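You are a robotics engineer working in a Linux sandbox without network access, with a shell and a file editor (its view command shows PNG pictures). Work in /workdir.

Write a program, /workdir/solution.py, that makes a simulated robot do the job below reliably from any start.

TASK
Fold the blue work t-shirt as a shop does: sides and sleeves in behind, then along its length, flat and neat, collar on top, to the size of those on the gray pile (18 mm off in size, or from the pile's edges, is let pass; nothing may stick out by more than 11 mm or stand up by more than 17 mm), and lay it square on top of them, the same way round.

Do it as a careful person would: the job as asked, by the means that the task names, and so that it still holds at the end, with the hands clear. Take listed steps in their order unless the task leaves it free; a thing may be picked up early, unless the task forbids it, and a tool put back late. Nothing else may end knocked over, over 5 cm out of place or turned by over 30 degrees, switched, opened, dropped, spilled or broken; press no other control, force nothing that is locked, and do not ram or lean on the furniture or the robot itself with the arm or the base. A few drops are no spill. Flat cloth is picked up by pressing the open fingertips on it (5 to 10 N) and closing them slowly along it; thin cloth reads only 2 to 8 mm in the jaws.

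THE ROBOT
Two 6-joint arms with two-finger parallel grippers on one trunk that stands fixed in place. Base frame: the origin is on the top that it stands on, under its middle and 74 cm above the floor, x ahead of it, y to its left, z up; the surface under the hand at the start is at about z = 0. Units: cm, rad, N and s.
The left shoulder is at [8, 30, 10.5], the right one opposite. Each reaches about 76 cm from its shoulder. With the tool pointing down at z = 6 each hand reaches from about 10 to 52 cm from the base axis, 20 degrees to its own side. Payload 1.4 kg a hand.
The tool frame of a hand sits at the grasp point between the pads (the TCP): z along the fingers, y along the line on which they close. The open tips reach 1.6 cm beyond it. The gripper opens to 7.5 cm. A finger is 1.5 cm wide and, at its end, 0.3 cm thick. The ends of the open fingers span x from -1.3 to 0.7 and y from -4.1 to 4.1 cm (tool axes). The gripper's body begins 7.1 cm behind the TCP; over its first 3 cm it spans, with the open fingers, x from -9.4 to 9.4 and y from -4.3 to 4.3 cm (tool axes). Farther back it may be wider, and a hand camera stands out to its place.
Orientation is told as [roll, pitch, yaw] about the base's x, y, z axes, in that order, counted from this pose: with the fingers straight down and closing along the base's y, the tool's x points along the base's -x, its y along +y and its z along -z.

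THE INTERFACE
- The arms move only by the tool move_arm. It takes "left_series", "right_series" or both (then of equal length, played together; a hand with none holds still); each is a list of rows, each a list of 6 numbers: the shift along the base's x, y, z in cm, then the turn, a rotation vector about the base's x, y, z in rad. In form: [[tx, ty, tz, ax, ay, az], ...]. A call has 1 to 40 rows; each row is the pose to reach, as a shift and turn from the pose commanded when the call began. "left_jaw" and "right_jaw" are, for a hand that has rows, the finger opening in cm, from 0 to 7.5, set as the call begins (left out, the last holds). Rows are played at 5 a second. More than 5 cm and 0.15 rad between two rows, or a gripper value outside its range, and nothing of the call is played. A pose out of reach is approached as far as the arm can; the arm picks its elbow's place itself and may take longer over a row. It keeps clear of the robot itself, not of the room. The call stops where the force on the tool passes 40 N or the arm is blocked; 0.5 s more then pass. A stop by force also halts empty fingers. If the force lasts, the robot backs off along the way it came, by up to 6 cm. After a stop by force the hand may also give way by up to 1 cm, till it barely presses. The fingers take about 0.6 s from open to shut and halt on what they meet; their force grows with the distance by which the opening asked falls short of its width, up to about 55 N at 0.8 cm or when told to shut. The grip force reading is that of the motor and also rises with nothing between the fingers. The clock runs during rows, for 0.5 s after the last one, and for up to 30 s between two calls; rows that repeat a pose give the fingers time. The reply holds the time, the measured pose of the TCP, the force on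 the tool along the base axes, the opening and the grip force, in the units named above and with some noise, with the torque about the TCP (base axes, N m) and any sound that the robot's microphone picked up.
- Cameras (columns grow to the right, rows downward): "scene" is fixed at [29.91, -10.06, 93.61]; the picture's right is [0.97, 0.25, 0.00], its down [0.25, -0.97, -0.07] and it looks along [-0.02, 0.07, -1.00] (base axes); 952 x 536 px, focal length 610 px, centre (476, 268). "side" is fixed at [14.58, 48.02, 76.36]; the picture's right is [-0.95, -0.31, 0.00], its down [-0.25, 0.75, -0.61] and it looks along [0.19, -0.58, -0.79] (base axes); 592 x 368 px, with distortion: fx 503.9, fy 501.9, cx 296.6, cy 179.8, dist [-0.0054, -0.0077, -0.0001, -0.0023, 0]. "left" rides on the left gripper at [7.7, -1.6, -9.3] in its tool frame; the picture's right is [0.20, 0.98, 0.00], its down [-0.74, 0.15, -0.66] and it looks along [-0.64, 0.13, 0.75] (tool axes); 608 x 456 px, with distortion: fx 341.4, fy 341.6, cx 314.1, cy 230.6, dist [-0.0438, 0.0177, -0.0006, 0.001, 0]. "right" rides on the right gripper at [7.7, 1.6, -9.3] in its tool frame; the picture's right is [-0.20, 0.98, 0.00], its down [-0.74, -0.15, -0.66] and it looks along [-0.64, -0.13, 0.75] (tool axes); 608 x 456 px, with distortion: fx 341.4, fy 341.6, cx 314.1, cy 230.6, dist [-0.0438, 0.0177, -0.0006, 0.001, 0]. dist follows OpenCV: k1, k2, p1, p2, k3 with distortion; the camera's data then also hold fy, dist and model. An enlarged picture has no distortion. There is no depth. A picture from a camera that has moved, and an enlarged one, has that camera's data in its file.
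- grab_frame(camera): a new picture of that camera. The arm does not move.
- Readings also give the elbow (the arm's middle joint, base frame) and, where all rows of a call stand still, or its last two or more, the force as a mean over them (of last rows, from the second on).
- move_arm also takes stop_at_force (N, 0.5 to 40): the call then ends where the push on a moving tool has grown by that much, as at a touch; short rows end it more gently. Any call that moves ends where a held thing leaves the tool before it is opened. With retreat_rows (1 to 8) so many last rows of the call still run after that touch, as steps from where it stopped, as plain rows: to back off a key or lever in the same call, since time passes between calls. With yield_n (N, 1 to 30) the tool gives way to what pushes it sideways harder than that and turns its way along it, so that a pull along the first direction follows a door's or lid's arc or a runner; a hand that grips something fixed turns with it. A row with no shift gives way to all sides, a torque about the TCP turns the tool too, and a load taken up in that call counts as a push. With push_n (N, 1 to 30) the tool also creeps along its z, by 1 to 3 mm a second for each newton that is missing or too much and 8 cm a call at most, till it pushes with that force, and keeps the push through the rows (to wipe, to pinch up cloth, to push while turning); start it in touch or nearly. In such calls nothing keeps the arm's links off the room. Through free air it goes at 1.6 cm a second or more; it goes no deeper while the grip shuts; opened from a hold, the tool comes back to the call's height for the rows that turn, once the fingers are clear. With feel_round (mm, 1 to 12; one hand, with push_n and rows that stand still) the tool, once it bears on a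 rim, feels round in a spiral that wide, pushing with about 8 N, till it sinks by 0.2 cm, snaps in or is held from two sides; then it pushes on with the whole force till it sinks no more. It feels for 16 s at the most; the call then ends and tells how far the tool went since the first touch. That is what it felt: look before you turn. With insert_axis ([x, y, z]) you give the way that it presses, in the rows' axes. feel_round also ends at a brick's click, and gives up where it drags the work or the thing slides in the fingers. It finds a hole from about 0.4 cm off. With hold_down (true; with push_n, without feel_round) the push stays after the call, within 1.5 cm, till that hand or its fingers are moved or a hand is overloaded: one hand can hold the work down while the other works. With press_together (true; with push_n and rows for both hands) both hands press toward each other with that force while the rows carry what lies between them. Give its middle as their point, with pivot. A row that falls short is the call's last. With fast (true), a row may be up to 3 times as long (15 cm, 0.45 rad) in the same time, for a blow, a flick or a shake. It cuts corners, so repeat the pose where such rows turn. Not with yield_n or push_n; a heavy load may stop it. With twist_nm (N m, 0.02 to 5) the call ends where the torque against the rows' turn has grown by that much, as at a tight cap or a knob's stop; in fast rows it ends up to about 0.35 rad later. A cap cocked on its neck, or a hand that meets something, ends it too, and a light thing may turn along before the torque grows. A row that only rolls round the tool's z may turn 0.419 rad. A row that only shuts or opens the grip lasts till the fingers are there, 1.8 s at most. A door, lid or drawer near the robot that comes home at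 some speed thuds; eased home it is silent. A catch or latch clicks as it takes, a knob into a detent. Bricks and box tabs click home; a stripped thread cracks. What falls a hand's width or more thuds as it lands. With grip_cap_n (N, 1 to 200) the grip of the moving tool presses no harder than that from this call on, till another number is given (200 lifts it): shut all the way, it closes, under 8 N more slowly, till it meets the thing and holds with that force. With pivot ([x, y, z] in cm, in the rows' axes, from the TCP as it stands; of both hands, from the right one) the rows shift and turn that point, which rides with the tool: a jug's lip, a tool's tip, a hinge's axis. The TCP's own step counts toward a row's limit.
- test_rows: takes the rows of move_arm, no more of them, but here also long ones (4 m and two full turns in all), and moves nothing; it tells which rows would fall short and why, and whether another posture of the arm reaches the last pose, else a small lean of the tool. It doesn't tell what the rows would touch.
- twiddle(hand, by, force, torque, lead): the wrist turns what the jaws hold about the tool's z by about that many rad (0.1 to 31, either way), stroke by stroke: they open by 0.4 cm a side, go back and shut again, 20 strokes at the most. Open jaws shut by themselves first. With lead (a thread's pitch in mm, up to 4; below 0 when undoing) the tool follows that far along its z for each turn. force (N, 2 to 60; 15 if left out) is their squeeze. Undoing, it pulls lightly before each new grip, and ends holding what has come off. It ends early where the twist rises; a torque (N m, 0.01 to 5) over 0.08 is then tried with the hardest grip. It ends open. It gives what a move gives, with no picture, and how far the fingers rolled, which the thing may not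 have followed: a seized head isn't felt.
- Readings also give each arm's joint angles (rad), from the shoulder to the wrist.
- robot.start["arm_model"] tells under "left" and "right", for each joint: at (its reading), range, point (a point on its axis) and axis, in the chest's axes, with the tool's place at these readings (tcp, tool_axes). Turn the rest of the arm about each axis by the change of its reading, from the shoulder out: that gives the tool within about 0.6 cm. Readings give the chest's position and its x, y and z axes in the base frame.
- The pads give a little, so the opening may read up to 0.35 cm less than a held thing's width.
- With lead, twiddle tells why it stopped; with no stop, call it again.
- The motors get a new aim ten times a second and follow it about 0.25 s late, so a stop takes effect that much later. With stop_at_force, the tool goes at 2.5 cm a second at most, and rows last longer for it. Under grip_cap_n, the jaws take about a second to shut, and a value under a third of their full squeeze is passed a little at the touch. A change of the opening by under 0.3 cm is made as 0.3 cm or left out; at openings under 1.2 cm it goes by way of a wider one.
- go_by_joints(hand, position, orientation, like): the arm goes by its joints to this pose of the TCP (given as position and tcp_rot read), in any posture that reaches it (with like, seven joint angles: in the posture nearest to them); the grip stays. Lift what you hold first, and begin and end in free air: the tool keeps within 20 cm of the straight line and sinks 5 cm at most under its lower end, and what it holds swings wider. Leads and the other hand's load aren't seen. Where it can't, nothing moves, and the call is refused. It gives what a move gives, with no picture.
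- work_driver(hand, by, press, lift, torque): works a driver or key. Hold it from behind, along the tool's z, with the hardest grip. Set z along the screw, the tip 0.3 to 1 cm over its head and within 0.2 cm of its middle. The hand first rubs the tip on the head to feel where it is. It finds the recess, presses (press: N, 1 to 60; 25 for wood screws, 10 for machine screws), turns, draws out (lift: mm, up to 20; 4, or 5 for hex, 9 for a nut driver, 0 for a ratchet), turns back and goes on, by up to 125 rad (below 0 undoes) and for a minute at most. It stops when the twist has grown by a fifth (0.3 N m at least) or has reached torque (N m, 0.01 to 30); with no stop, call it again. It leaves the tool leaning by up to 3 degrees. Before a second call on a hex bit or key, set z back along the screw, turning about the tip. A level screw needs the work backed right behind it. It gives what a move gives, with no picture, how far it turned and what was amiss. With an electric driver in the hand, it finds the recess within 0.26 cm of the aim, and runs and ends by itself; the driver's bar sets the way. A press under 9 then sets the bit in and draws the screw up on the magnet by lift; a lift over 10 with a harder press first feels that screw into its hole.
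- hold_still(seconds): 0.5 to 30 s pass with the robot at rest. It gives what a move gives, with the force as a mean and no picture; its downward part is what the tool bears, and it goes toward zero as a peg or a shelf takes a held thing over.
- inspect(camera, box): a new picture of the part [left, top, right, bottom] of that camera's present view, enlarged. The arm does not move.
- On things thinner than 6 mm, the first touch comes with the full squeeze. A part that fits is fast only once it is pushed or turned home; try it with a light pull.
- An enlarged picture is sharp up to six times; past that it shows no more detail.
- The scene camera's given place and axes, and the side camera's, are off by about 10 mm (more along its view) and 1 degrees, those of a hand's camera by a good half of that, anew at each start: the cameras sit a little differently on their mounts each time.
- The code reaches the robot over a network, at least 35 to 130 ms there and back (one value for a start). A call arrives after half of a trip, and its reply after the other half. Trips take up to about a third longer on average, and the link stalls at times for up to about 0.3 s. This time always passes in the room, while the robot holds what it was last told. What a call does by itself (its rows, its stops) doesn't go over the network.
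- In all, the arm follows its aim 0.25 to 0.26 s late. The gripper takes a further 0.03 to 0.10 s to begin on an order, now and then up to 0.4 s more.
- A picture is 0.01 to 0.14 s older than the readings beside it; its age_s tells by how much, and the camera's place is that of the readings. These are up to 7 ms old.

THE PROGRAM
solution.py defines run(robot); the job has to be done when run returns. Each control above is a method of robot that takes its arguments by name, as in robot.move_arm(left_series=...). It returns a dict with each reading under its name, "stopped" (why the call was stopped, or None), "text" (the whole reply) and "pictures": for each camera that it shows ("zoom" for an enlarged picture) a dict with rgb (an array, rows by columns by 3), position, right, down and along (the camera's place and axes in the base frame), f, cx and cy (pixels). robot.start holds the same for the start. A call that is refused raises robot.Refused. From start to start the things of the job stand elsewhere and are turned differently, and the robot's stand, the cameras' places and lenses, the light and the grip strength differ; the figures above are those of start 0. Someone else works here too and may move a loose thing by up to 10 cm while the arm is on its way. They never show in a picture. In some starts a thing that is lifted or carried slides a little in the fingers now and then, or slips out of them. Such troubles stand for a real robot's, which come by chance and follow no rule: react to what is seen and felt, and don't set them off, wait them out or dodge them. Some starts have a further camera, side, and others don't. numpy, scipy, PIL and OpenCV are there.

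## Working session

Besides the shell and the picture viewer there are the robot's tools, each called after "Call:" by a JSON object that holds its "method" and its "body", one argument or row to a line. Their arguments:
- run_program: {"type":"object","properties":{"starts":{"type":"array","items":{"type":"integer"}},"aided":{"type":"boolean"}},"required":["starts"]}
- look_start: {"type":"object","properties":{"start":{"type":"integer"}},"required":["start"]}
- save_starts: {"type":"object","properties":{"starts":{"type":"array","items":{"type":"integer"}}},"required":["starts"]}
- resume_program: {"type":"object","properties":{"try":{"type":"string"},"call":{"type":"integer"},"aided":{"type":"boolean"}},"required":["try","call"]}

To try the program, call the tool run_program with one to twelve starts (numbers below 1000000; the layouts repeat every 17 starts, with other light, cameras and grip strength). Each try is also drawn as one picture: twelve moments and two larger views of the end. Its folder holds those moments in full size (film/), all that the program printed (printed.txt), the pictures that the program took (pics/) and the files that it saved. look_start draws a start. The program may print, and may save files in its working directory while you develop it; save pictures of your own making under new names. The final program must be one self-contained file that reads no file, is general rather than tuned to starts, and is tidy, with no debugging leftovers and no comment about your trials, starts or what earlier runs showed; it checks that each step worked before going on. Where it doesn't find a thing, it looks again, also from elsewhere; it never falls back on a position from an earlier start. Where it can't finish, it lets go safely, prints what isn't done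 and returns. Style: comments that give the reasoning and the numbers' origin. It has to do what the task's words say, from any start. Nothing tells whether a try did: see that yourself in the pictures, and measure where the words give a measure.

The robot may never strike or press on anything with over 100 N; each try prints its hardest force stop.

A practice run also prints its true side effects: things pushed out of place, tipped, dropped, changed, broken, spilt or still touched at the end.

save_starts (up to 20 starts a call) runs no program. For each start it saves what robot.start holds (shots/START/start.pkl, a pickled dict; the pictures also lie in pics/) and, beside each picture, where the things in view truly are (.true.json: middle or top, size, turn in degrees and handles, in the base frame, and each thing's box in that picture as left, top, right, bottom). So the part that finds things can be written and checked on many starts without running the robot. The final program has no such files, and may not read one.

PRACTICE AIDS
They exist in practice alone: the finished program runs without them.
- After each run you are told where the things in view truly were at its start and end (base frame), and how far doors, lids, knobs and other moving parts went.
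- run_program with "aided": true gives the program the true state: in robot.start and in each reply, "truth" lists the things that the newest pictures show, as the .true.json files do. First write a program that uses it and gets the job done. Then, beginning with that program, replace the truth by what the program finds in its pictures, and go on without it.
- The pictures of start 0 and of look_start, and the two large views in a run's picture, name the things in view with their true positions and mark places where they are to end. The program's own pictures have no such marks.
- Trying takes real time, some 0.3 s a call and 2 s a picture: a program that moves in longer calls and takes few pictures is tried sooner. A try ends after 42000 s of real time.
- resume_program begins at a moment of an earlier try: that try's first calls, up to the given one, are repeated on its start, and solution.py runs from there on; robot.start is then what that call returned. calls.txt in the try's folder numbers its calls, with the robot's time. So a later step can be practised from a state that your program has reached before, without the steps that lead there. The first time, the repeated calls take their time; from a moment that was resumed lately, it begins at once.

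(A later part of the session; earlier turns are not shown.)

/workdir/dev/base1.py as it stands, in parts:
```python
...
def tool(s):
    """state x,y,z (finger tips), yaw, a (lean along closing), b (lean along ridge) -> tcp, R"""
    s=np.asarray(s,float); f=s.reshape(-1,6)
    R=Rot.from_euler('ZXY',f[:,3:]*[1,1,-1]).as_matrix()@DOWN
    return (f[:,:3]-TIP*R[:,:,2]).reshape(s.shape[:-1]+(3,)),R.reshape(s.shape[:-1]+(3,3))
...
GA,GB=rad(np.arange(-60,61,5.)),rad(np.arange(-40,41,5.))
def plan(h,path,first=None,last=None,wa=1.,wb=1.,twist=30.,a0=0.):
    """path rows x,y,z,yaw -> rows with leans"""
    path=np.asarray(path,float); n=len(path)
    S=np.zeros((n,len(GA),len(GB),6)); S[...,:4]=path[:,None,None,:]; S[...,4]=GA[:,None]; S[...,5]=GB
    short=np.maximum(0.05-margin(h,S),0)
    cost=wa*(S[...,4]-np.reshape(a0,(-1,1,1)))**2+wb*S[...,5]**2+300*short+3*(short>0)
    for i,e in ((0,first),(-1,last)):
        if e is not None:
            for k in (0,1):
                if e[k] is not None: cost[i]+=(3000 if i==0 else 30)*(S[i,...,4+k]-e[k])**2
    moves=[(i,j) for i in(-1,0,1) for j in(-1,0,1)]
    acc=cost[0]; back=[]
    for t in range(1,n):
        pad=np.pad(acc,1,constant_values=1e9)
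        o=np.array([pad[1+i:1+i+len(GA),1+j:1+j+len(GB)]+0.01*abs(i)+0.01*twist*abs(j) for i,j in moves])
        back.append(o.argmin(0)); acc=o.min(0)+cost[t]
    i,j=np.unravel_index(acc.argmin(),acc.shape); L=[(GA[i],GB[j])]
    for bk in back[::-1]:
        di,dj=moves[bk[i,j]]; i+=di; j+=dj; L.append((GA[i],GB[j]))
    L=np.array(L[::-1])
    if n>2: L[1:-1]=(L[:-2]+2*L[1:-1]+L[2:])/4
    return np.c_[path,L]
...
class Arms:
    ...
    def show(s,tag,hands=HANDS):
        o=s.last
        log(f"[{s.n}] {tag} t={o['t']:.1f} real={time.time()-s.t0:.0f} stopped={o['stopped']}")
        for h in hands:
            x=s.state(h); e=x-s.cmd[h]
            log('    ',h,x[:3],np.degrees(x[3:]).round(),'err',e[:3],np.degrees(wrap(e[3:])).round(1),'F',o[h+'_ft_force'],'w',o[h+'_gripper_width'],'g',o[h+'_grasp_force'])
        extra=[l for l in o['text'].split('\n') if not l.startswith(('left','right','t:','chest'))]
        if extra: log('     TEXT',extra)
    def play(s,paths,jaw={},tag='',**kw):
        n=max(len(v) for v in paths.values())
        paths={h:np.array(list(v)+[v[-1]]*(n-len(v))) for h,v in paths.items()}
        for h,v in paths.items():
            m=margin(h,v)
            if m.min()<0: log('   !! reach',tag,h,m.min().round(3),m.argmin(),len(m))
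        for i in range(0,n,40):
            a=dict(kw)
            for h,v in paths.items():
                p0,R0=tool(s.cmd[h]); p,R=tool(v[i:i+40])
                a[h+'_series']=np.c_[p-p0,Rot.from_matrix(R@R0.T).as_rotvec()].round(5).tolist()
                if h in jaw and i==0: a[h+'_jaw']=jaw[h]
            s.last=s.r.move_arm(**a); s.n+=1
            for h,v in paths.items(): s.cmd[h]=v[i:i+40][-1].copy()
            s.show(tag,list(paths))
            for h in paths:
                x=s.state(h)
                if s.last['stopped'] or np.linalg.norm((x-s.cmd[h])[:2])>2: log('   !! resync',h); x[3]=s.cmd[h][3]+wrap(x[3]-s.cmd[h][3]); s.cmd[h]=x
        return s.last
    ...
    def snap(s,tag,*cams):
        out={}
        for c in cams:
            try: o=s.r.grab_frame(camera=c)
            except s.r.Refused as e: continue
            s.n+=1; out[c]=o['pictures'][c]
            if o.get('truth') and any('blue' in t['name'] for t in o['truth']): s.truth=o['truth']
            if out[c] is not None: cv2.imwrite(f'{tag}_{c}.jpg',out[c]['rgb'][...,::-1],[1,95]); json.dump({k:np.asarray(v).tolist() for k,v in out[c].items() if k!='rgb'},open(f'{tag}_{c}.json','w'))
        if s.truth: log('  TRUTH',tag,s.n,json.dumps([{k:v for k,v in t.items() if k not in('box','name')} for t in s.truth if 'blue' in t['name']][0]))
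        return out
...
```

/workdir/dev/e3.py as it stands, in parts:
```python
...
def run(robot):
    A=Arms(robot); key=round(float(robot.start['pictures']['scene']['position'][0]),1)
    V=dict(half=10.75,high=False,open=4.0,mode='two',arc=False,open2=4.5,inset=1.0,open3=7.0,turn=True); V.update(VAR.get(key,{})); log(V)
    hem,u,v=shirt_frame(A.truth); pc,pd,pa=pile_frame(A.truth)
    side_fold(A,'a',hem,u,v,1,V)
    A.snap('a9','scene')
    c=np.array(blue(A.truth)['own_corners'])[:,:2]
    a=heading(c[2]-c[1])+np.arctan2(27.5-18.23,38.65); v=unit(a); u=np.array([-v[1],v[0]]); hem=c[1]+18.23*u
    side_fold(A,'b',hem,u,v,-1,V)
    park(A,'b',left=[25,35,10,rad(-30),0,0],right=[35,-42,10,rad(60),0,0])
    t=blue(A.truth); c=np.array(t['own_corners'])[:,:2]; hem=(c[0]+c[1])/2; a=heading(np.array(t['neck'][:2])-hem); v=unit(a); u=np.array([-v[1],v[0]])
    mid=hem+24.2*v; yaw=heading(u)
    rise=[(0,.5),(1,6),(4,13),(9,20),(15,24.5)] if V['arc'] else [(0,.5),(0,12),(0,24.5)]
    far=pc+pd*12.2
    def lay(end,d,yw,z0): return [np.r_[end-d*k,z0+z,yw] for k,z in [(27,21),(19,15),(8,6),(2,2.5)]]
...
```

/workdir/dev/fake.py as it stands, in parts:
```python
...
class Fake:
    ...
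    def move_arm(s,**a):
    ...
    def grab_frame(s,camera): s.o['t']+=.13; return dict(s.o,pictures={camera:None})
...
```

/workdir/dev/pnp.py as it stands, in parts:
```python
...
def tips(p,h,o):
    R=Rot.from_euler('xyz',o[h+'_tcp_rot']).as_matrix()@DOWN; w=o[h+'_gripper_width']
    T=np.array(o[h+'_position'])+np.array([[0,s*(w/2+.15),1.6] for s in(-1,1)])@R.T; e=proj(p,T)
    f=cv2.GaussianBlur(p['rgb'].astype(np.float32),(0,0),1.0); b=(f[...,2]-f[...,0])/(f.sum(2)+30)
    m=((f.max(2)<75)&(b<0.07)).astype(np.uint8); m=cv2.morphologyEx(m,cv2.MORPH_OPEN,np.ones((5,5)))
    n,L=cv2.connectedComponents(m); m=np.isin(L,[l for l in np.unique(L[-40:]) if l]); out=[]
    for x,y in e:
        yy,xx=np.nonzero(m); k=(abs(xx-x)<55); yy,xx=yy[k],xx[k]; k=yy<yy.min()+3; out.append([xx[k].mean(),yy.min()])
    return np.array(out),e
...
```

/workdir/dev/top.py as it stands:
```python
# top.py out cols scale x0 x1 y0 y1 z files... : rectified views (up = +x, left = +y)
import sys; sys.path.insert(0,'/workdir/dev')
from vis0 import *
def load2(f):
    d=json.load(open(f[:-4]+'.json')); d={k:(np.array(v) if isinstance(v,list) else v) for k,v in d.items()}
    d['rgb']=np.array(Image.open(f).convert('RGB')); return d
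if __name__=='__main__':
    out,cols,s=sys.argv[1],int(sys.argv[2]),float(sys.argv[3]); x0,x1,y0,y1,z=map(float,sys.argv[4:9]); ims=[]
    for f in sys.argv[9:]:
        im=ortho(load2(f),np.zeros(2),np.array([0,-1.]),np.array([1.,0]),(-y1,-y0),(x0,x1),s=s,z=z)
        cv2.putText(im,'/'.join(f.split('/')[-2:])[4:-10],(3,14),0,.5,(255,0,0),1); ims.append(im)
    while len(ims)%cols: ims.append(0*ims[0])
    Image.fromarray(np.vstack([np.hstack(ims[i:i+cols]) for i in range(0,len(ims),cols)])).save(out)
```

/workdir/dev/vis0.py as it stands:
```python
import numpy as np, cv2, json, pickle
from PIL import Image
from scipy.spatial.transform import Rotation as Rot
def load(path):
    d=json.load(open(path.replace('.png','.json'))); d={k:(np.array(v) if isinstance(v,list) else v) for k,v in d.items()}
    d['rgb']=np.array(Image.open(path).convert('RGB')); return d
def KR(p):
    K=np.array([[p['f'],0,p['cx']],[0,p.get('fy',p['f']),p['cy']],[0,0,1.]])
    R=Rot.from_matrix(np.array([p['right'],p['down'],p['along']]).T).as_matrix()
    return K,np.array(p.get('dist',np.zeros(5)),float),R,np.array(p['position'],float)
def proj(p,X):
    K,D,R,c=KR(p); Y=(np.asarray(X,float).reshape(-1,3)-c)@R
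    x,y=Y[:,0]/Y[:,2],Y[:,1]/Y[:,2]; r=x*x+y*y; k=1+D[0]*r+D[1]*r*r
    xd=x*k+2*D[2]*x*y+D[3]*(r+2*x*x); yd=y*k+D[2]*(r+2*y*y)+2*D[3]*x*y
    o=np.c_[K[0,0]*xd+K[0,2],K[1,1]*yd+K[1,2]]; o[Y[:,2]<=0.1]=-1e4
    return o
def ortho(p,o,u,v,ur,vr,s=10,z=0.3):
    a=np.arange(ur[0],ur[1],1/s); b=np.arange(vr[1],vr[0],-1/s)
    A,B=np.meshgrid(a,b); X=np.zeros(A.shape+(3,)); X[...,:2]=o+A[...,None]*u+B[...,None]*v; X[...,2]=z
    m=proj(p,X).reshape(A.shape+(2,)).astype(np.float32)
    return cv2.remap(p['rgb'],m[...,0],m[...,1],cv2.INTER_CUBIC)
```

```bash
cd /workdir; cat > dev/base2.py <<'E'
import time, json, pickle
import numpy as np, cv2
from scipy.spatial.transform import Rotation as Rot
DOWN=np.diag([-1.,1,-1])
HANDS=('left','right')
BASE={'left':np.array([6.,30.]),'right':np.array([6.,-30.])}
TIP=1.7
rad=np.radians
np.set_printoptions(suppress=True,precision=2,linewidth=200)
def log(*a):
    with open('log.txt','a') as f: print(*a,file=f)
def unit(a): return np.array([np.cos(a),np.sin(a)])
def heading(d): return np.arctan2(d[1],d[0])
def wrap(a): return (a+np.pi)%(2*np.pi)-np.pi
def tool(s):
    """state x,y,z (finger tips), yaw, a (lean along closing), b (lean along ridge) -> tcp, R"""
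    s=np.asarray(s,float)
    (cy,ca,cb),(sy,sa,sb)=np.moveaxis(np.cos(s[...,3:]),-1,0),np.moveaxis(np.sin(s[...,3:]),-1,0)
    ridge=np.stack([cy,sy,0*cy],-1); y=np.stack([-sy*ca,cy*ca,sa],-1); dn=np.stack([-sy*sa,cy*sa,-ca],-1)
    z=dn*cb[...,None]+ridge*sb[...,None]; x=dn*sb[...,None]-ridge*cb[...,None]
    return s[...,:3]-TIP*z,np.stack([x,y,z],-1)
BALLS=np.array([[4.4*-1,0,-16.5],[-4.4,0,-12],[-5.5,0,-8.6],[-1.5,0,-8.6],[7.7,0,-9.3],[3.5,0,-12],[-1.5,0,-3.8],[0,0,-.3]])
RADII=np.array([4.5,4.5,4.5,4.5,4.5,4.5,4.5,4,4.3,4,3.2,2,2.8,1.8])
def arm(h,s,balls=False):
    p,R=tool(s)
    W=p-R@np.array([4.4,0,16.5])
    dx,dy=W[...,0]-BASE[h][0],W[...,1]-BASE[h][1]; r=np.hypot(dx,dy); c,n=dx/r,dy/r
    def loc(v): return c*v[...,0]+n*v[...,1],c*v[...,1]-n*v[...,0],v[...,2]
    zx,zy,zz=loc(R[...,2]); side=np.arcsin(np.clip(zy,-1,1)); pit=np.arctan2(zx,-zz)
    roll=np.arctan2(loc(R[...,0])[1],loc(R[...,1])[1])
    u=r-2-7.4*np.sin(pit); v=W[...,2]-10.5+7.4*np.cos(pit)
    D=np.hypot(u,v); a,b=26.4,25.22; Dc=np.minimum(D,a+b-1e-6)
    q1=np.arctan2(u,v)-np.arccos(np.clip((a*a+Dc*Dc-b*b)/(2*a*Dc),-1,1))
    q2=np.pi-np.arccos(np.clip((a*a+b*b-Dc*Dc)/(2*a*b),-1,1))+0.2403
    q3=np.pi-pit-q1-q2
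    ex=6+c*(2+a*np.sin(q1)+np.minimum(0,-6*np.cos(q1+q2)))
    cam=p[...,2]+R[...,2,:]@BALLS[4]-np.minimum(np.asarray(s)[...,2],6)
    M=np.array([(a+b-D)/10,q1+1.53,3.05-q2,1.535-abs(q3),1.53-abs(side),2.055-abs(roll),(ex+5.5)/20,(r-10)/20,(cam-2.5)/10])
    if balls==2: return M
    if not balls: return M.min(0)
    def at(rr,z): return np.stack([6+c*(2+rr),BASE[h][1]+n*(2+rr),10.5+z],-1)
    E=at(a*np.sin(q1),a*np.cos(q1)); J=at(u,v); E2=at(a*np.sin(q1)-6*np.cos(q1+q2),a*np.cos(q1)+6*np.sin(q1+q2))
    B=np.concatenate([np.stack([at(.7*a*np.sin(q1),.7*a*np.cos(q1)),E,.75*E2+.25*J,.5*E2+.5*J,.25*E2+.75*J,J],-2),p[...,None,:]+BALLS@np.swapaxes(R,-1,-2)],-2)
    pole=(np.hypot(B[...,0],B[...,1])-RADII).min(-1)-3
    return np.minimum(M.min(0),pole/20),B
def margin(h,s): return arm(h,s)
def gap(B1,B2):
    d=(B1*B1).sum(-1)[...,:,None]+(B2*B2).sum(-1)[...,None,:]-2*B1@np.swapaxes(B2,-1,-2)
    return (np.sqrt(np.maximum(d,0))-RADII-RADII[:,None]).min((-1,-2))
GA=GB=rad(np.arange(-66,67,6.))
def plan(h,path,first=None,last=None,wa=1.,wb=1.,twist=30.,a0=0.,other=None):
    """path rows x,y,z,yaw -> rows with leans"""
    path=np.asarray(path,float); n=len(path)
    S=np.zeros((n,len(GA),len(GB),6)); S[...,:4]=path[:,None,None,:4]; S[...,4]=GA[:,None]; S[...,5]=GB
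    m,B=arm(h,S,True)
    if other is not None: m=np.minimum(m,gap(B,other[:,None,None])/40)
    short=np.maximum(0.05-m,0)
    cost=wa*(S[...,4]-np.reshape(a0,(-1,1,1)))**2+wb*S[...,5]**2+300*short+3*(short>0)
    for i,e in ((0,first),(-1,last)):
        if e is not None:
            for k in (0,1):
                if e[k] is not None: cost[i]+=(3e4 if i==0 else 300)*(S[i,...,4+k]-e[k])**2
    moves=[(i,j) for i in(-1,0,1) for j in(-1,0,1)]
    acc=cost[0]; back=[]
    for t in range(1,n):
        pad=np.pad(acc,1,constant_values=1e9)
        o=np.array([pad[1+i:1+i+len(GA),1+j:1+j+len(GB)]+0.01*abs(i)+0.01*twist*abs(j) for i,j in moves])
        back.append(o.argmin(0)); acc=o.min(0)+cost[t]
    i,j=np.unravel_index(acc.argmin(),acc.shape); L=[(GA[i],GB[j])]
    for bk in back[::-1]:
        di,dj=moves[bk[i,j]]; i+=di; j+=dj; L.append((GA[i],GB[j]))
    L=np.array(L[::-1])
    if n>2: L[1:-1]=(L[:-2]+2*L[1:-1]+L[2:])/4
    return np.c_[path[:,:4],L]
def plan2(rows,**kw):
    """rows (n,2,5): x,y,z,yaw,wished lean"""
    S=[plan(h,rows[:,i],a0=rows[:,i,4],**kw) for i,h in enumerate(HANDS)]
    for i in (0,1,0):
        B=[arm(h,s,True)[1] for h,s in zip(HANDS,S)]
        if gap(*B).min()>1.5: break
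        S[i]=plan(HANDS[i],rows[:,i],a0=rows[:,i,4],other=B[1-i],**kw)
    return np.stack(S,1)
def quality(S):
    (m1,B1),(m2,B2)=[arm(h,S[:,i],True) for i,h in enumerate(HANDS)]; g=gap(B1,B2)
    return f'L {m1.min():.2f}@{m1.argmin()}:{arm("left",S[m1.argmin(),0],2).argmin()} R {m2.min():.2f}@{m2.argmin()}:{arm("right",S[m2.argmin(),1],2).argmin()} gap {g.min():.1f}@{g.argmin()} n {len(S)}'
def line(way,step=2.5,turn=0.085,ease=True):
    """way: (k, hands, 4+) waypoints -> rows, evenly paced, eased at both ends"""
    way=np.asarray(way,float)
    d=np.diff(way,axis=0); seg=np.maximum(np.linalg.norm(d[...,:3],axis=-1)/step,np.linalg.norm(d[...,3:],axis=-1)/turn).max(1)+1e-6
    s=np.r_[0,np.cumsum(seg)]
    n=int(np.ceil(s[-1]))+(2 if ease else 0); w=np.ones(n)
    if ease and n>=4: w[[0,-1]]=1/3; w[[1,-2]]=2/3
    t=np.r_[0,np.cumsum(w)]/w.sum()*s[-1]
    f=way.reshape(len(way),-1)
    return np.stack([np.interp(t,s,c) for c in f.T],1).reshape((n+1,)+way.shape[1:])
def legal(rows):
    """split rows (n,hands,6) that step too far"""
    p,R=tool(rows); ang=np.arccos(np.clip(((R[1:]*R[:-1]).sum((-1,-2))-1)/2,-1,1))
    k=np.ceil(np.maximum(np.linalg.norm(np.diff(p,axis=0),axis=-1)/4.8,ang/.143).max(1)+1e-9).astype(int)
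    return np.concatenate([np.linspace(a,b,n+1)[1:] for a,b,n in zip(rows[:-1],rows[1:],k)])
class Arms:
    def __init__(s,robot):
        s.r=robot; s.last=robot.start
        s.cmd={h:s.state(h) for h in HANDS}
        s.t0=time.time(); s.n=0; s.truth=robot.start.get('truth')
    def state(s,h):
        M=Rot.from_euler('xyz',s.last[h+'_tcp_rot'])
        return np.r_[np.array(s.last[h+'_position'])+TIP*M.apply([0,0,-1]),M.as_euler('ZXY')*[1,1,-1]]
    def show(s,tag,hands=HANDS):
        o=s.last
        log(f"[{s.n}] {tag} t={o['t']:.1f} real={time.time()-s.t0:.0f} stopped={o['stopped']}")
        for h in hands:
            x=s.state(h); e=x-s.cmd[h]
            log('    ',h,x[:3],np.degrees(x[3:]).round(),'err',e[:3],np.degrees(wrap(e[3:])).round(1),'F',o[h+'_ft_force'],'w',o[h+'_gripper_width'],'g',o[h+'_grasp_force'])
        extra=[l for l in o['text'].split('\n') if not l.startswith(('left','right','t:','chest'))]
        if extra: log('     TEXT',extra)
    def follow(s,hs,rows,jaw={},tag='',**kw):
        """rows (n,hands,6), the first of which is replaced by the present command"""
        rows=np.array(rows,float); rows[0]=[s.cmd[h] for h in hs]; rows=legal(rows)
        full=np.stack([rows[:,hs.index(h)] if h in hs else np.tile(s.cmd[h],(len(rows),1)) for h in HANDS],1)
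        q=quality(full)
        if ' -' in q: log('   !!',tag,q)
        for i in range(0,len(rows),40):
            a=dict(kw)
            for j,h in enumerate(hs):
                p0,R0=tool(s.cmd[h]); p,R=tool(rows[i:i+40,j])
                a[h+'_series']=np.c_[p-p0,Rot.from_matrix(R@R0.T).as_rotvec()].round(5).tolist()
                if h in jaw and i==0: a[h+'_jaw']=jaw[h]
            s.last=s.r.move_arm(**a); s.n+=1
            for j,h in enumerate(hs): s.cmd[h]=rows[i:i+40,j][-1].copy()
            s.show(tag,hs); bad=False
            for h in hs:
                x=s.state(h)
                if s.last['stopped'] or np.linalg.norm((x-s.cmd[h])[:2])>2.5: log('   !! resync',h); x[3]=s.cmd[h][3]+wrap(x[3]-s.cmd[h][3]); s.cmd[h]=x; bad=True
            if bad: break
        return s.last
    def go(s,way,step=4.4,turn=0.135,**kw):
        hs=list(way); k=max(len(v) for v in way.values())
        W=np.array([[s.cmd[h] for h in hs]]+[[way[h][min(i,len(way[h])-1)] for h in hs] for i in range(k)])
        return s.follow(hs,line(W,step,turn,ease=False),**kw)
    def travel(s,goal,z=8,**kw):
        """back along the fingers, up, over, down with leans planned"""
        hs=[h for h in HANDS if h in goal]; W=[]
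        for h in hs:
            a,b=s.cmd[h].copy(),np.array(goal[h],float); a1=a.copy()
            if a[2]<z: a1[:3]-=3*tool(a)[1][:,2]
            a2,b2=a1.copy(),b.copy(); a2[2]=max(a1[2],z); b2[2]=max(b[2],z); W.append([a,a1,a2,b2,b])
        rows=line(np.swapaxes(W,0,1),4.2,0.09,ease=False)
        full={h:rows[:,hs.index(h)] if h in hs else np.tile(s.cmd[h],(len(rows),1)) for h in HANDS}
        for h in hs:
            o=HANDS[h=='left']; m,B=arm(h,full[h],True); O=arm(o,full[o],True)[1]
            if m.min()<.03 or gap(B,O).min()<1:
                full[h][1:-1]=plan(h,full[h],first=full[h][0,4:],last=full[h][-1,4:],wa=.05,wb=.05,twist=1,other=O)[1:-1]
        s.follow(hs,np.stack([full[h] for h in hs],1),**kw)
    def stay(s,hands,n,**kw):
        return s.follow(list(hands),[[s.cmd[h] for h in hands]]*(n+1),**kw)
    def snap(s,tag,*cams):
        out={}
        for c in cams:
            try: o=s.r.grab_frame(camera=c)
            except s.r.Refused as e: continue
            s.n+=1; out[c]=o['pictures'][c]
            if o.get('truth') and any('blue' in t['name'] for t in o['truth']): s.truth=o['truth']
            for t in o.get('truth') or []:
                if 'gray' in t['name'] and t['centre'][2]>2: s.pile=(t['centre'],t['yaw'])
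            if out[c] is not None:
                cv2.imwrite(f'{tag}_{c}.jpg',out[c]['rgb'][...,::-1],[1,95])
                json.dump({**{k:np.asarray(v).tolist() for k,v in out[c].items() if k!='rgb'},'truth':o.get('truth'),'read':{k:v for k,v in o.items() if k.startswith(('left','right'))}},open(f'{tag}_{c}.json','w'))
        if s.truth: log('  TRUTH',tag,s.n,json.dumps([{k:v for k,v in t.items() if k not in('box','name')} for t in s.truth if 'blue' in t['name']][0])); log('  PILE',getattr(s,'pile',None))
        return out
def blue(truth): return [t for t in truth if 'blue' in t['name']][0]
def shirt_frame(truth):
    c=np.array(blue(truth)['own_corners'])[:,:2]
    hem=(c[0]+c[1])/2; u=(c[0]-c[1]);u/=np.linalg.norm(u); v=np.array([u[1],-u[0]])
    return hem,u,v
def pile_frame(truth):
    t=max([t for t in truth if 'gray' in t['name']],key=lambda t:t['centre'][2])
    a=rad(t['yaw']-90); return np.array(t['centre'][:2]),np.array([np.cos(a),np.sin(a)]),a
E
cat > /tmp/t.py <<'E'
exec(open('/workdir/dev/base2.py').read())
# best gap at the pinch (a=0) over b for both hands
bs=rad(np.arange(-30,37,6.))
for w in (8.4,6.7):
 for ol,orr in ((10,40),(10,60),(10,90),(-10,40),(0,20)):
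  print('w',w,'offsets',ol,orr)
  for mx,my in ((28,-6),(34,-6),(40,-6)):
    out=[]
    for uh in (15,5,-5,-15,-25):
        u=unit(rad(uh)); m=np.array([mx,my])
        L=np.array([np.r_[m-w*u,.3,rad(uh+ol),0,b] for b in bs]); R=np.array([np.r_[m+w*u,.3,rad(uh+orr),0,b] for b in bs])
        m1,B1=arm('left',L,True); m2,B2=arm('right',R,True); g=gap(B1[:,None],B2[None]); g[m1<.03]=-99; g[:,m2<.03]=-99
        c=np.minimum(g,2)-.5*(bs[:,None]**2+bs**2); i,j=np.unravel_index(c.argmax(),c.shape)
        out.append(f'{uh}: {g[i,j]:5.1f} ({np.degrees(bs[i]):.0f},{np.degrees(bs[j]):.0f})')
    print('   ',mx,my,' | '.join(out))
E
timeout 60 python3 /tmp/t.py; grep -A3 'c above\|c press' runs/004_start{0,8,13}/log.txt | cut -c1-220 | grep -v TRUTH
```

```text
w 8.4 offsets 10 40
    28 -6 15:   2.1 (18,6) | 5:   2.0 (12,0) | -5:   2.0 (6,-12) | -15:   2.0 (6,-12) | -25:   2.0 (6,-12)
    34 -6 15:   2.5 (30,18) | 5:   2.1 (18,12) | -5:   2.0 (12,0) | -15:   2.4 (12,-6) | -25:   2.4 (12,-6)
    40 -6 15:   1.7 (36,24) | 5:   3.1 (30,18) | -5:   2.2 (18,6) | -15:   2.6 (18,6) | -25:   2.0 (12,0)
w 8.4 offsets 10 60
    28 -6 15:   3.3 (24,12) | 5:   2.1 (12,0) | -5:   2.2 (6,0) | -15:   2.3 (0,0) | -25:   3.2 (0,0)
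    34 -6 15:   2.5 (30,18) | 5:   2.0 (18,12) | -5:   2.4 (12,6) | -15:   2.3 (6,0) | -25:   2.3 (0,0)
    40 -6 15:   2.6 (36,30) | 5:   2.2 (24,18) | -5:   2.3 (12,18) | -15:   2.2 (6,12) | -25:   2.6 (6,0)
w 8.4 offsets 10 90
    28 -6 15:   2.4 (18,18) | 5:   2.2 (12,12) | -5:   2.3 (12,0) | -15:   2.4 (6,0) | -25:   3.7 (6,0)
    34 -6 15:   2.7 (24,24) | 5:   2.0 (18,12) | -5:   2.7 (12,12) | -15:   2.1 (6,6) | -25:   2.6 (6,0)
    40 -6 15:   2.0 (18,36) | 5:   2.4 (18,24) | -5:   2.5 (12,18) | -15:   2.1 (6,12) | -25:   2.5 (6,6)
w 8.4 offsets -10 40
    28 -6 15:   2.2 (18,6) | 5:   2.5 (18,0) | -5:   2.6 (12,-12) | -15:   2.6 (12,-12) | -25:   2.6 (12,-12)
    34 -6 15:   2.6 (24,12) | 5:   2.2 (18,6) | -5:   2.5 (18,0) | -15:   2.5 (18,0) | -25:   2.5 (18,0)
    40 -6 15:   2.5 (30,18) | 5:   3.1 (24,12) | -5:   2.2 (18,6) | -15:   2.2 (18,6) | -25:   2.5 (18,0)
w 8.4 offsets 0 20
    28 -6 15:   2.0 (30,6) | 5:   2.5 (18,-12) | -5:   2.5 (18,-12) | -15:   2.6 (12,-18) | -25:   2.6 (12,-18)
    34 -6 15:   2.2 (36,12) | 5:   2.8 (30,0) | -5:   2.6 (24,-6) | -15:   2.6 (24,-6) | -25:   2.5 (18,-12)
    40 -6 15:   2.2 (36,24) | 5:   2.2 (36,6) | -5:   2.0 (30,6) | -15:   2.0 (30,6) | -25:   2.8 (30,0)
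w 6.7 offsets 10 40
    28 -6 15:   2.0 (30,18) | 5:   2.0 (30,18) | -5:   2.2 (30,-6) | -15:   2.2 (30,-6) | -25:   2.5 (24,-18)
    34 -6 15:   2.1 (36,18) | 5:   2.0 (30,18) | -5:   2.2 (30,-6) | -15:   2.2 (30,-6) | -25:   2.2 (30,-6)
    40 -6 15:   0.6 (36,18) | 5:   2.4 (36,12) | -5:   2.0 (30,18) | -15:   2.0 (30,18) | -25:   2.0 (30,18)
w 6.7 offsets 10 60
    28 -6 15:   2.4 (30,6) | 5:   2.9 (24,0) | -5:   2.8 (18,0) | -15:   2.1 (12,0) | -25:   2.1 (12,0)
    34 -6 15:   2.4 (36,18) | 5:   2.0 (24,18) | -5:   2.5 (18,12) | -15:   2.2 (12,6) | -25:   2.1 (12,0)
    40 -6 15:   1.5 (36,36) | 5:   2.4 (36,12) | -5:   2.0 (24,6) | -15:   2.2 (18,0) | -25:   2.1 (12,0)
w 6.7 offsets 10 90
    28 -6 15:   2.5 (30,6) | 5:   2.1 (24,6) | -5:   2.5 (18,6) | -15:   3.2 (18,0) | -25:   2.0 (12,0)
    34 -6 15:   2.0 (24,30) | 5:   2.5 (18,24) | -5:   2.4 (18,12) | -15:   2.2 (18,0) | -25:   2.0 (12,0)
    40 -6 15:   2.5 (30,36) | 5:   2.1 (24,24) | -5:   2.4 (18,18) | -15:   3.1 (18,12) | -25:   2.8 (18,0)
w 6.7 offsets -10 40
    28 -6 15:   2.1 (30,18) | 5:   2.3 (30,-6) | -5:   2.3 (30,-6) | -15:   2.3 (30,-6) | -25:   2.4 (24,-18)
    34 -6 15:   2.1 (30,18) | 5:   2.3 (30,-6) | -5:   2.3 (30,-6) | -15:   2.3 (30,-6) | -25:   2.3 (30,-6)
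    40 -6 15:   2.6 (36,12) | 5:   2.1 (30,18) | -5:   2.1 (30,18) | -15:   2.1 (30,18) | -25:   2.1 (30,18)
w 6.7 offsets 0 20
    28 -6 15:   1.5 (36,-6) | 5:   2.8 (36,-12) | -5:   2.8 (36,-12) | -15:   2.8 (30,-18) | -25:   2.8 (24,-24)
    34 -6 15:   0.0 (36,6) | 5:   1.7 (36,-6) | -5:   1.7 (36,-6) | -15:   1.7 (36,-6) | -25:   2.8 (36,-12)
    40 -6 15:  -0.1 (36,24) | 5:   0.0 (36,6) | -5:   0.0 (36,6) | -15:   0.7 (36,0) | -25:   0.7 (36,0)
runs/004_start0/log.txt:[33] c above t=46.0 real=1646 stopped=None
runs/004_start0/log.txt-     left [27.99 -6.6   7.4 ] [11.  0.  2.] err [-0.4   3.49  3.4 ] [-3.   0.4 -2.8] F [-5.7, 9.6, -2.7] w 4.44 g 0.0
runs/004_start0/log.txt-     right [43.77 -8.32  7.24] [17.  0.  5.] err [-0.73 -2.24  3.24] [ 3.2  0.  -4.6] F [-4.3, -4.3, -1.5] w 4.55 g 0.1
runs/004_start0/log.txt-   !! resync left
--
runs/004_start0/log.txt:[34] c press t=46.8 real=1648 stopped=None
runs/004_start0/log.txt-     left [27.82 -6.54  6.79] [11.  1.  2.] err [-0.57  3.54  7.69] [-2.6  1.2 -3. ] F [-3.7, 3.7, -0.7] w 4.44 g 0.0
runs/004_start0/log.txt-     right [43.83 -8.48  6.56] [17. -1.  5.] err [-0.67 -2.4   7.46] [ 3.1 -0.7 -4.6] F [4.3, 0.8, 3.1] w 4.55 g 0.0
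runs/004_start0/log.txt-   !! resync left
--
runs/004_start8/log.txt:[33] c above t=46.6 real=1673 stopped=None
runs/004_start8/log.txt-     left [28.7  -4.37  7.44] [ 8. -0.  3.] err [-0.35  3.11  3.44] [-3.1 -0.5 -7.1] F [-3.7, 6.5, -2.6] w 6.53 g 0.0
runs/004_start8/log.txt-     right [44.36 -7.4   7.5 ] [15.  0.  8.] err [-0.99 -3.04  3.5 ] [ 3.9  0.3 -7.2] F [-7.9, -3.6, -1.9] w 6.47 g 0.1
runs/004_start8/log.txt-   !! resync left
--
runs/004_start8/log.txt:[34] c press t=47.4 real=1676 stopped=None
runs/004_start8/log.txt-     left [28.85 -5.09  6.33] [ 8. -0.  4.] err [-0.19  2.38  7.23] [-2.6 -0.4 -5.8] F [2.9, -1.7, 2.2] w 6.53 g 0.0
runs/004_start8/log.txt-     right [44.61 -7.19  7.2 ] [14.  0.  8.] err [-0.74 -2.83  8.1 ] [ 3.5  0.1 -6.8] F [1.4, -0.7, 0.5] w 6.47 g 0.0
runs/004_start8/log.txt-   !! resync left
--
runs/004_start13/log.txt:[33] c above t=47.2 real=1691 stopped=stopped in row 14 (left hand): the arm was blocked (arm near the other arm); the commanded pose is now the measured one
runs/004_start13/log.txt-     left [30.01 -1.37  7.34] [-1. -0.  1.] err [-0.65  5.34  3.34] [-4.5 -0.4 -9. ] F [2.5, -3.1, 1.5] w 5.46 g 0.0
runs/004_start13/log.txt-     right [ 45.52 -10.56   7.28] [11.  0.  8.] err [-1.7  -4.86  3.28] [ 7.9  0.  -7.4] F [3.2, 2.6, 1.1] w 5.46 g 0.0
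runs/004_start13/log.txt-     TEXT ['stops so far: 1', 'stopped in row 14 (left hand): the arm was blocked (arm near the other arm); the commanded pose is now the measured one']
--
runs/004_start13/log.txt:[34] c press t=49.0 real=1715 stopped=None
runs/004_start13/log.txt-     left [30.43 -3.28  0.87] [6. 4. 8.] err [-0.22  3.43  1.77] [ 2.3  4.  -2.3] F [-2.9, 13.9, 4.5] w 5.46 g 0.1
runs/004_start13/log.txt-     right [46.86 -8.93  0.8 ] [ 7. -3. 13.] err [-0.36 -3.24  1.7 ] [ 3.7 -3.1 -2.3] F [2.6, -7.0, 8.5] w 5.46 g 0.0
runs/004_start13/log.txt-     TEXT ['stops so far: 1']
```

```bash
cd /workdir; cat > /tmp/t.py <<'E'
exec(open('/workdir/dev/base2.py').read())
def st(p,o): return np.r_[p,rad(o)]
for L,R in [(st([27.99,-6.6,7.4],[11,0,2]),st([43.77,-8.32,7.24],[17,0,5])),(st([28.7,-4.37,7.44],[8,0,3]),st([44.36,-7.4,7.5],[15,0,8])),(st([28.85,-5.09,6.33],[8,0,4]),st([44.61,-7.19,7.2],[14,0,8])),(st([30.01,-1.37,7.34],[-1,0,1]),st([45.52,-10.56,7.28],[11,0,8])),(st([30.43,-3.28,.87],[6,4,8]),st([46.86,-8.93,.8],[7,-3,13]))]:
    B1,B2=arm('left',L,True)[1],arm('right',R,True)[1]; d=np.linalg.norm(B1[:,None]-B2,axis=-1); 
    print(gap(B1,B2),np.unravel_index((d-RADII-RADII[:,None]).argmin(),d.shape))
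s=np.array([1,2,3,.4,.3,-.5]); print(tool(s)[1]-Rot.from_euler('ZXY',s[3:]*[1,1,-1]).as_matrix()@DOWN)
E
timeout 60 python3 /tmp/t.py
```

```text
-1.704734662304964 (np.int64(8), np.int64(10))
-1.080651222456642 (np.int64(8), np.int64(10))
-2.075173957945358 (np.int64(8), np.int64(10))
3.4291534210967 (np.int64(8), np.int64(10))
-0.674033060648779 (np.int64(8), np.int64(10))
[[-0. -0. -0.]
 [-0.  0.  0.]
 [ 0.  0. -0.]]
```

```bash
cd /workdir; cat >> /tmp/t.py <<'E'
for L,R in [(st([27.99,-6.6,7.4],[11,0,2]),st([43.77,-8.32,7.24],[17,0,5])),(st([28.7,-4.37,7.44],[8,0,3]),st([44.36,-7.4,7.5],[15,0,8])),(st([28.85,-5.09,6.33],[8,0,4]),st([44.61,-7.19,7.2],[14,0,8])),(st([30.01,-1.37,7.34],[-1,0,1]),st([45.52,-10.56,7.28],[11,0,8])),(st([30.43,-3.28,.87],[6,4,8]),st([46.86,-8.93,.8],[7,-3,13]))]:
    B1,B2=arm('left',L,True)[1],arm('right',R,True)[1]; d=np.linalg.norm(B1[:,None]-B2,axis=-1)-RADII-RADII[:,None]
    print(d.min(0),d.argmin(0))
import sys; sys.path.insert(0,'/workdir/dev')
from top import *
ims=[]
for n,tag,key in((16,'a2','a leg0'),(16,'b9','b park'),(0,'b2','b leg0'),(2,'a2','a leg0'),(2,'b9','b park')):
  T=open(f'runs/004_start{n}/log.txt').read().split('\n'); i=[k for k,l in enumerate(T) if key in l and l.startswith('[')][0]
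  import re
  for cam in ('side','scene'):
    p=load2(f'runs/004_start{n}/{tag}_{cam}.jpg'); im=np.clip((p['rgb']/255.)**.6*255,0,255).astype(np.uint8)
    for h,l in zip(HANDS,T[i+1:i+3]):
        g=re.findall(r'\[(.*?)\]',l); s=st(np.array(g[0].split(),float),np.array(g[1].split(),float)); B=arm(h,s,True)[1]
        for b,r,q in zip(B,RADII,proj(p,B)): cv2.circle(im,tuple(int(x) for x in q),int(r*p['f']/np.linalg.norm(b-p['position'])),(255,0,0),1)
    if cam=='side' or n==0: ims.append(cv2.resize(im,(888,552)))
Image.fromarray(np.vstack([np.hstack(ims[i:i+2]) for i in (0,2,4)])).save('/tmp/a.png')
E
timeout 60 python3 /tmp/t.py | tail -5
```

```text
[ 7.79  7.27  2.15 -0.22  1.24  5.41  5.85  6.01  6.58  3.29 -1.7   1.64  5.87  7.83] [10  6  5  5  5  5  6  8  8  8  8  8  8  8]
[10.38  9.39  4.19  1.2   1.46  4.77  5.34  5.67  6.28  3.12 -1.08  1.68  5.83  7.94] [10  6  5  5  5  5  6  8  8  8  8  8  8  8]
[ 9.91  8.38  3.36  0.62  1.36  5.05  5.63  5.98  6.49  3.14 -2.08  1.53  5.61  7.5 ] [10  5  5  5  5  5  6  8  8  8  8  8  8  8]
[15.8  13.7   8.78  5.68  4.78  6.46  6.87  7.42  7.81  5.39  3.43  5.26  7.8   9.83] [10  5  5  5  5  5  6  8  8  8  8  8  8  8]
[14.26  9.6   5.12  2.11  2.08  5.04  5.98  6.25  7.32  4.16 -0.67  1.83  7.41  9.76] [5 5 5 5 5 5 6 8 8 8 8 8 8 8]
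```

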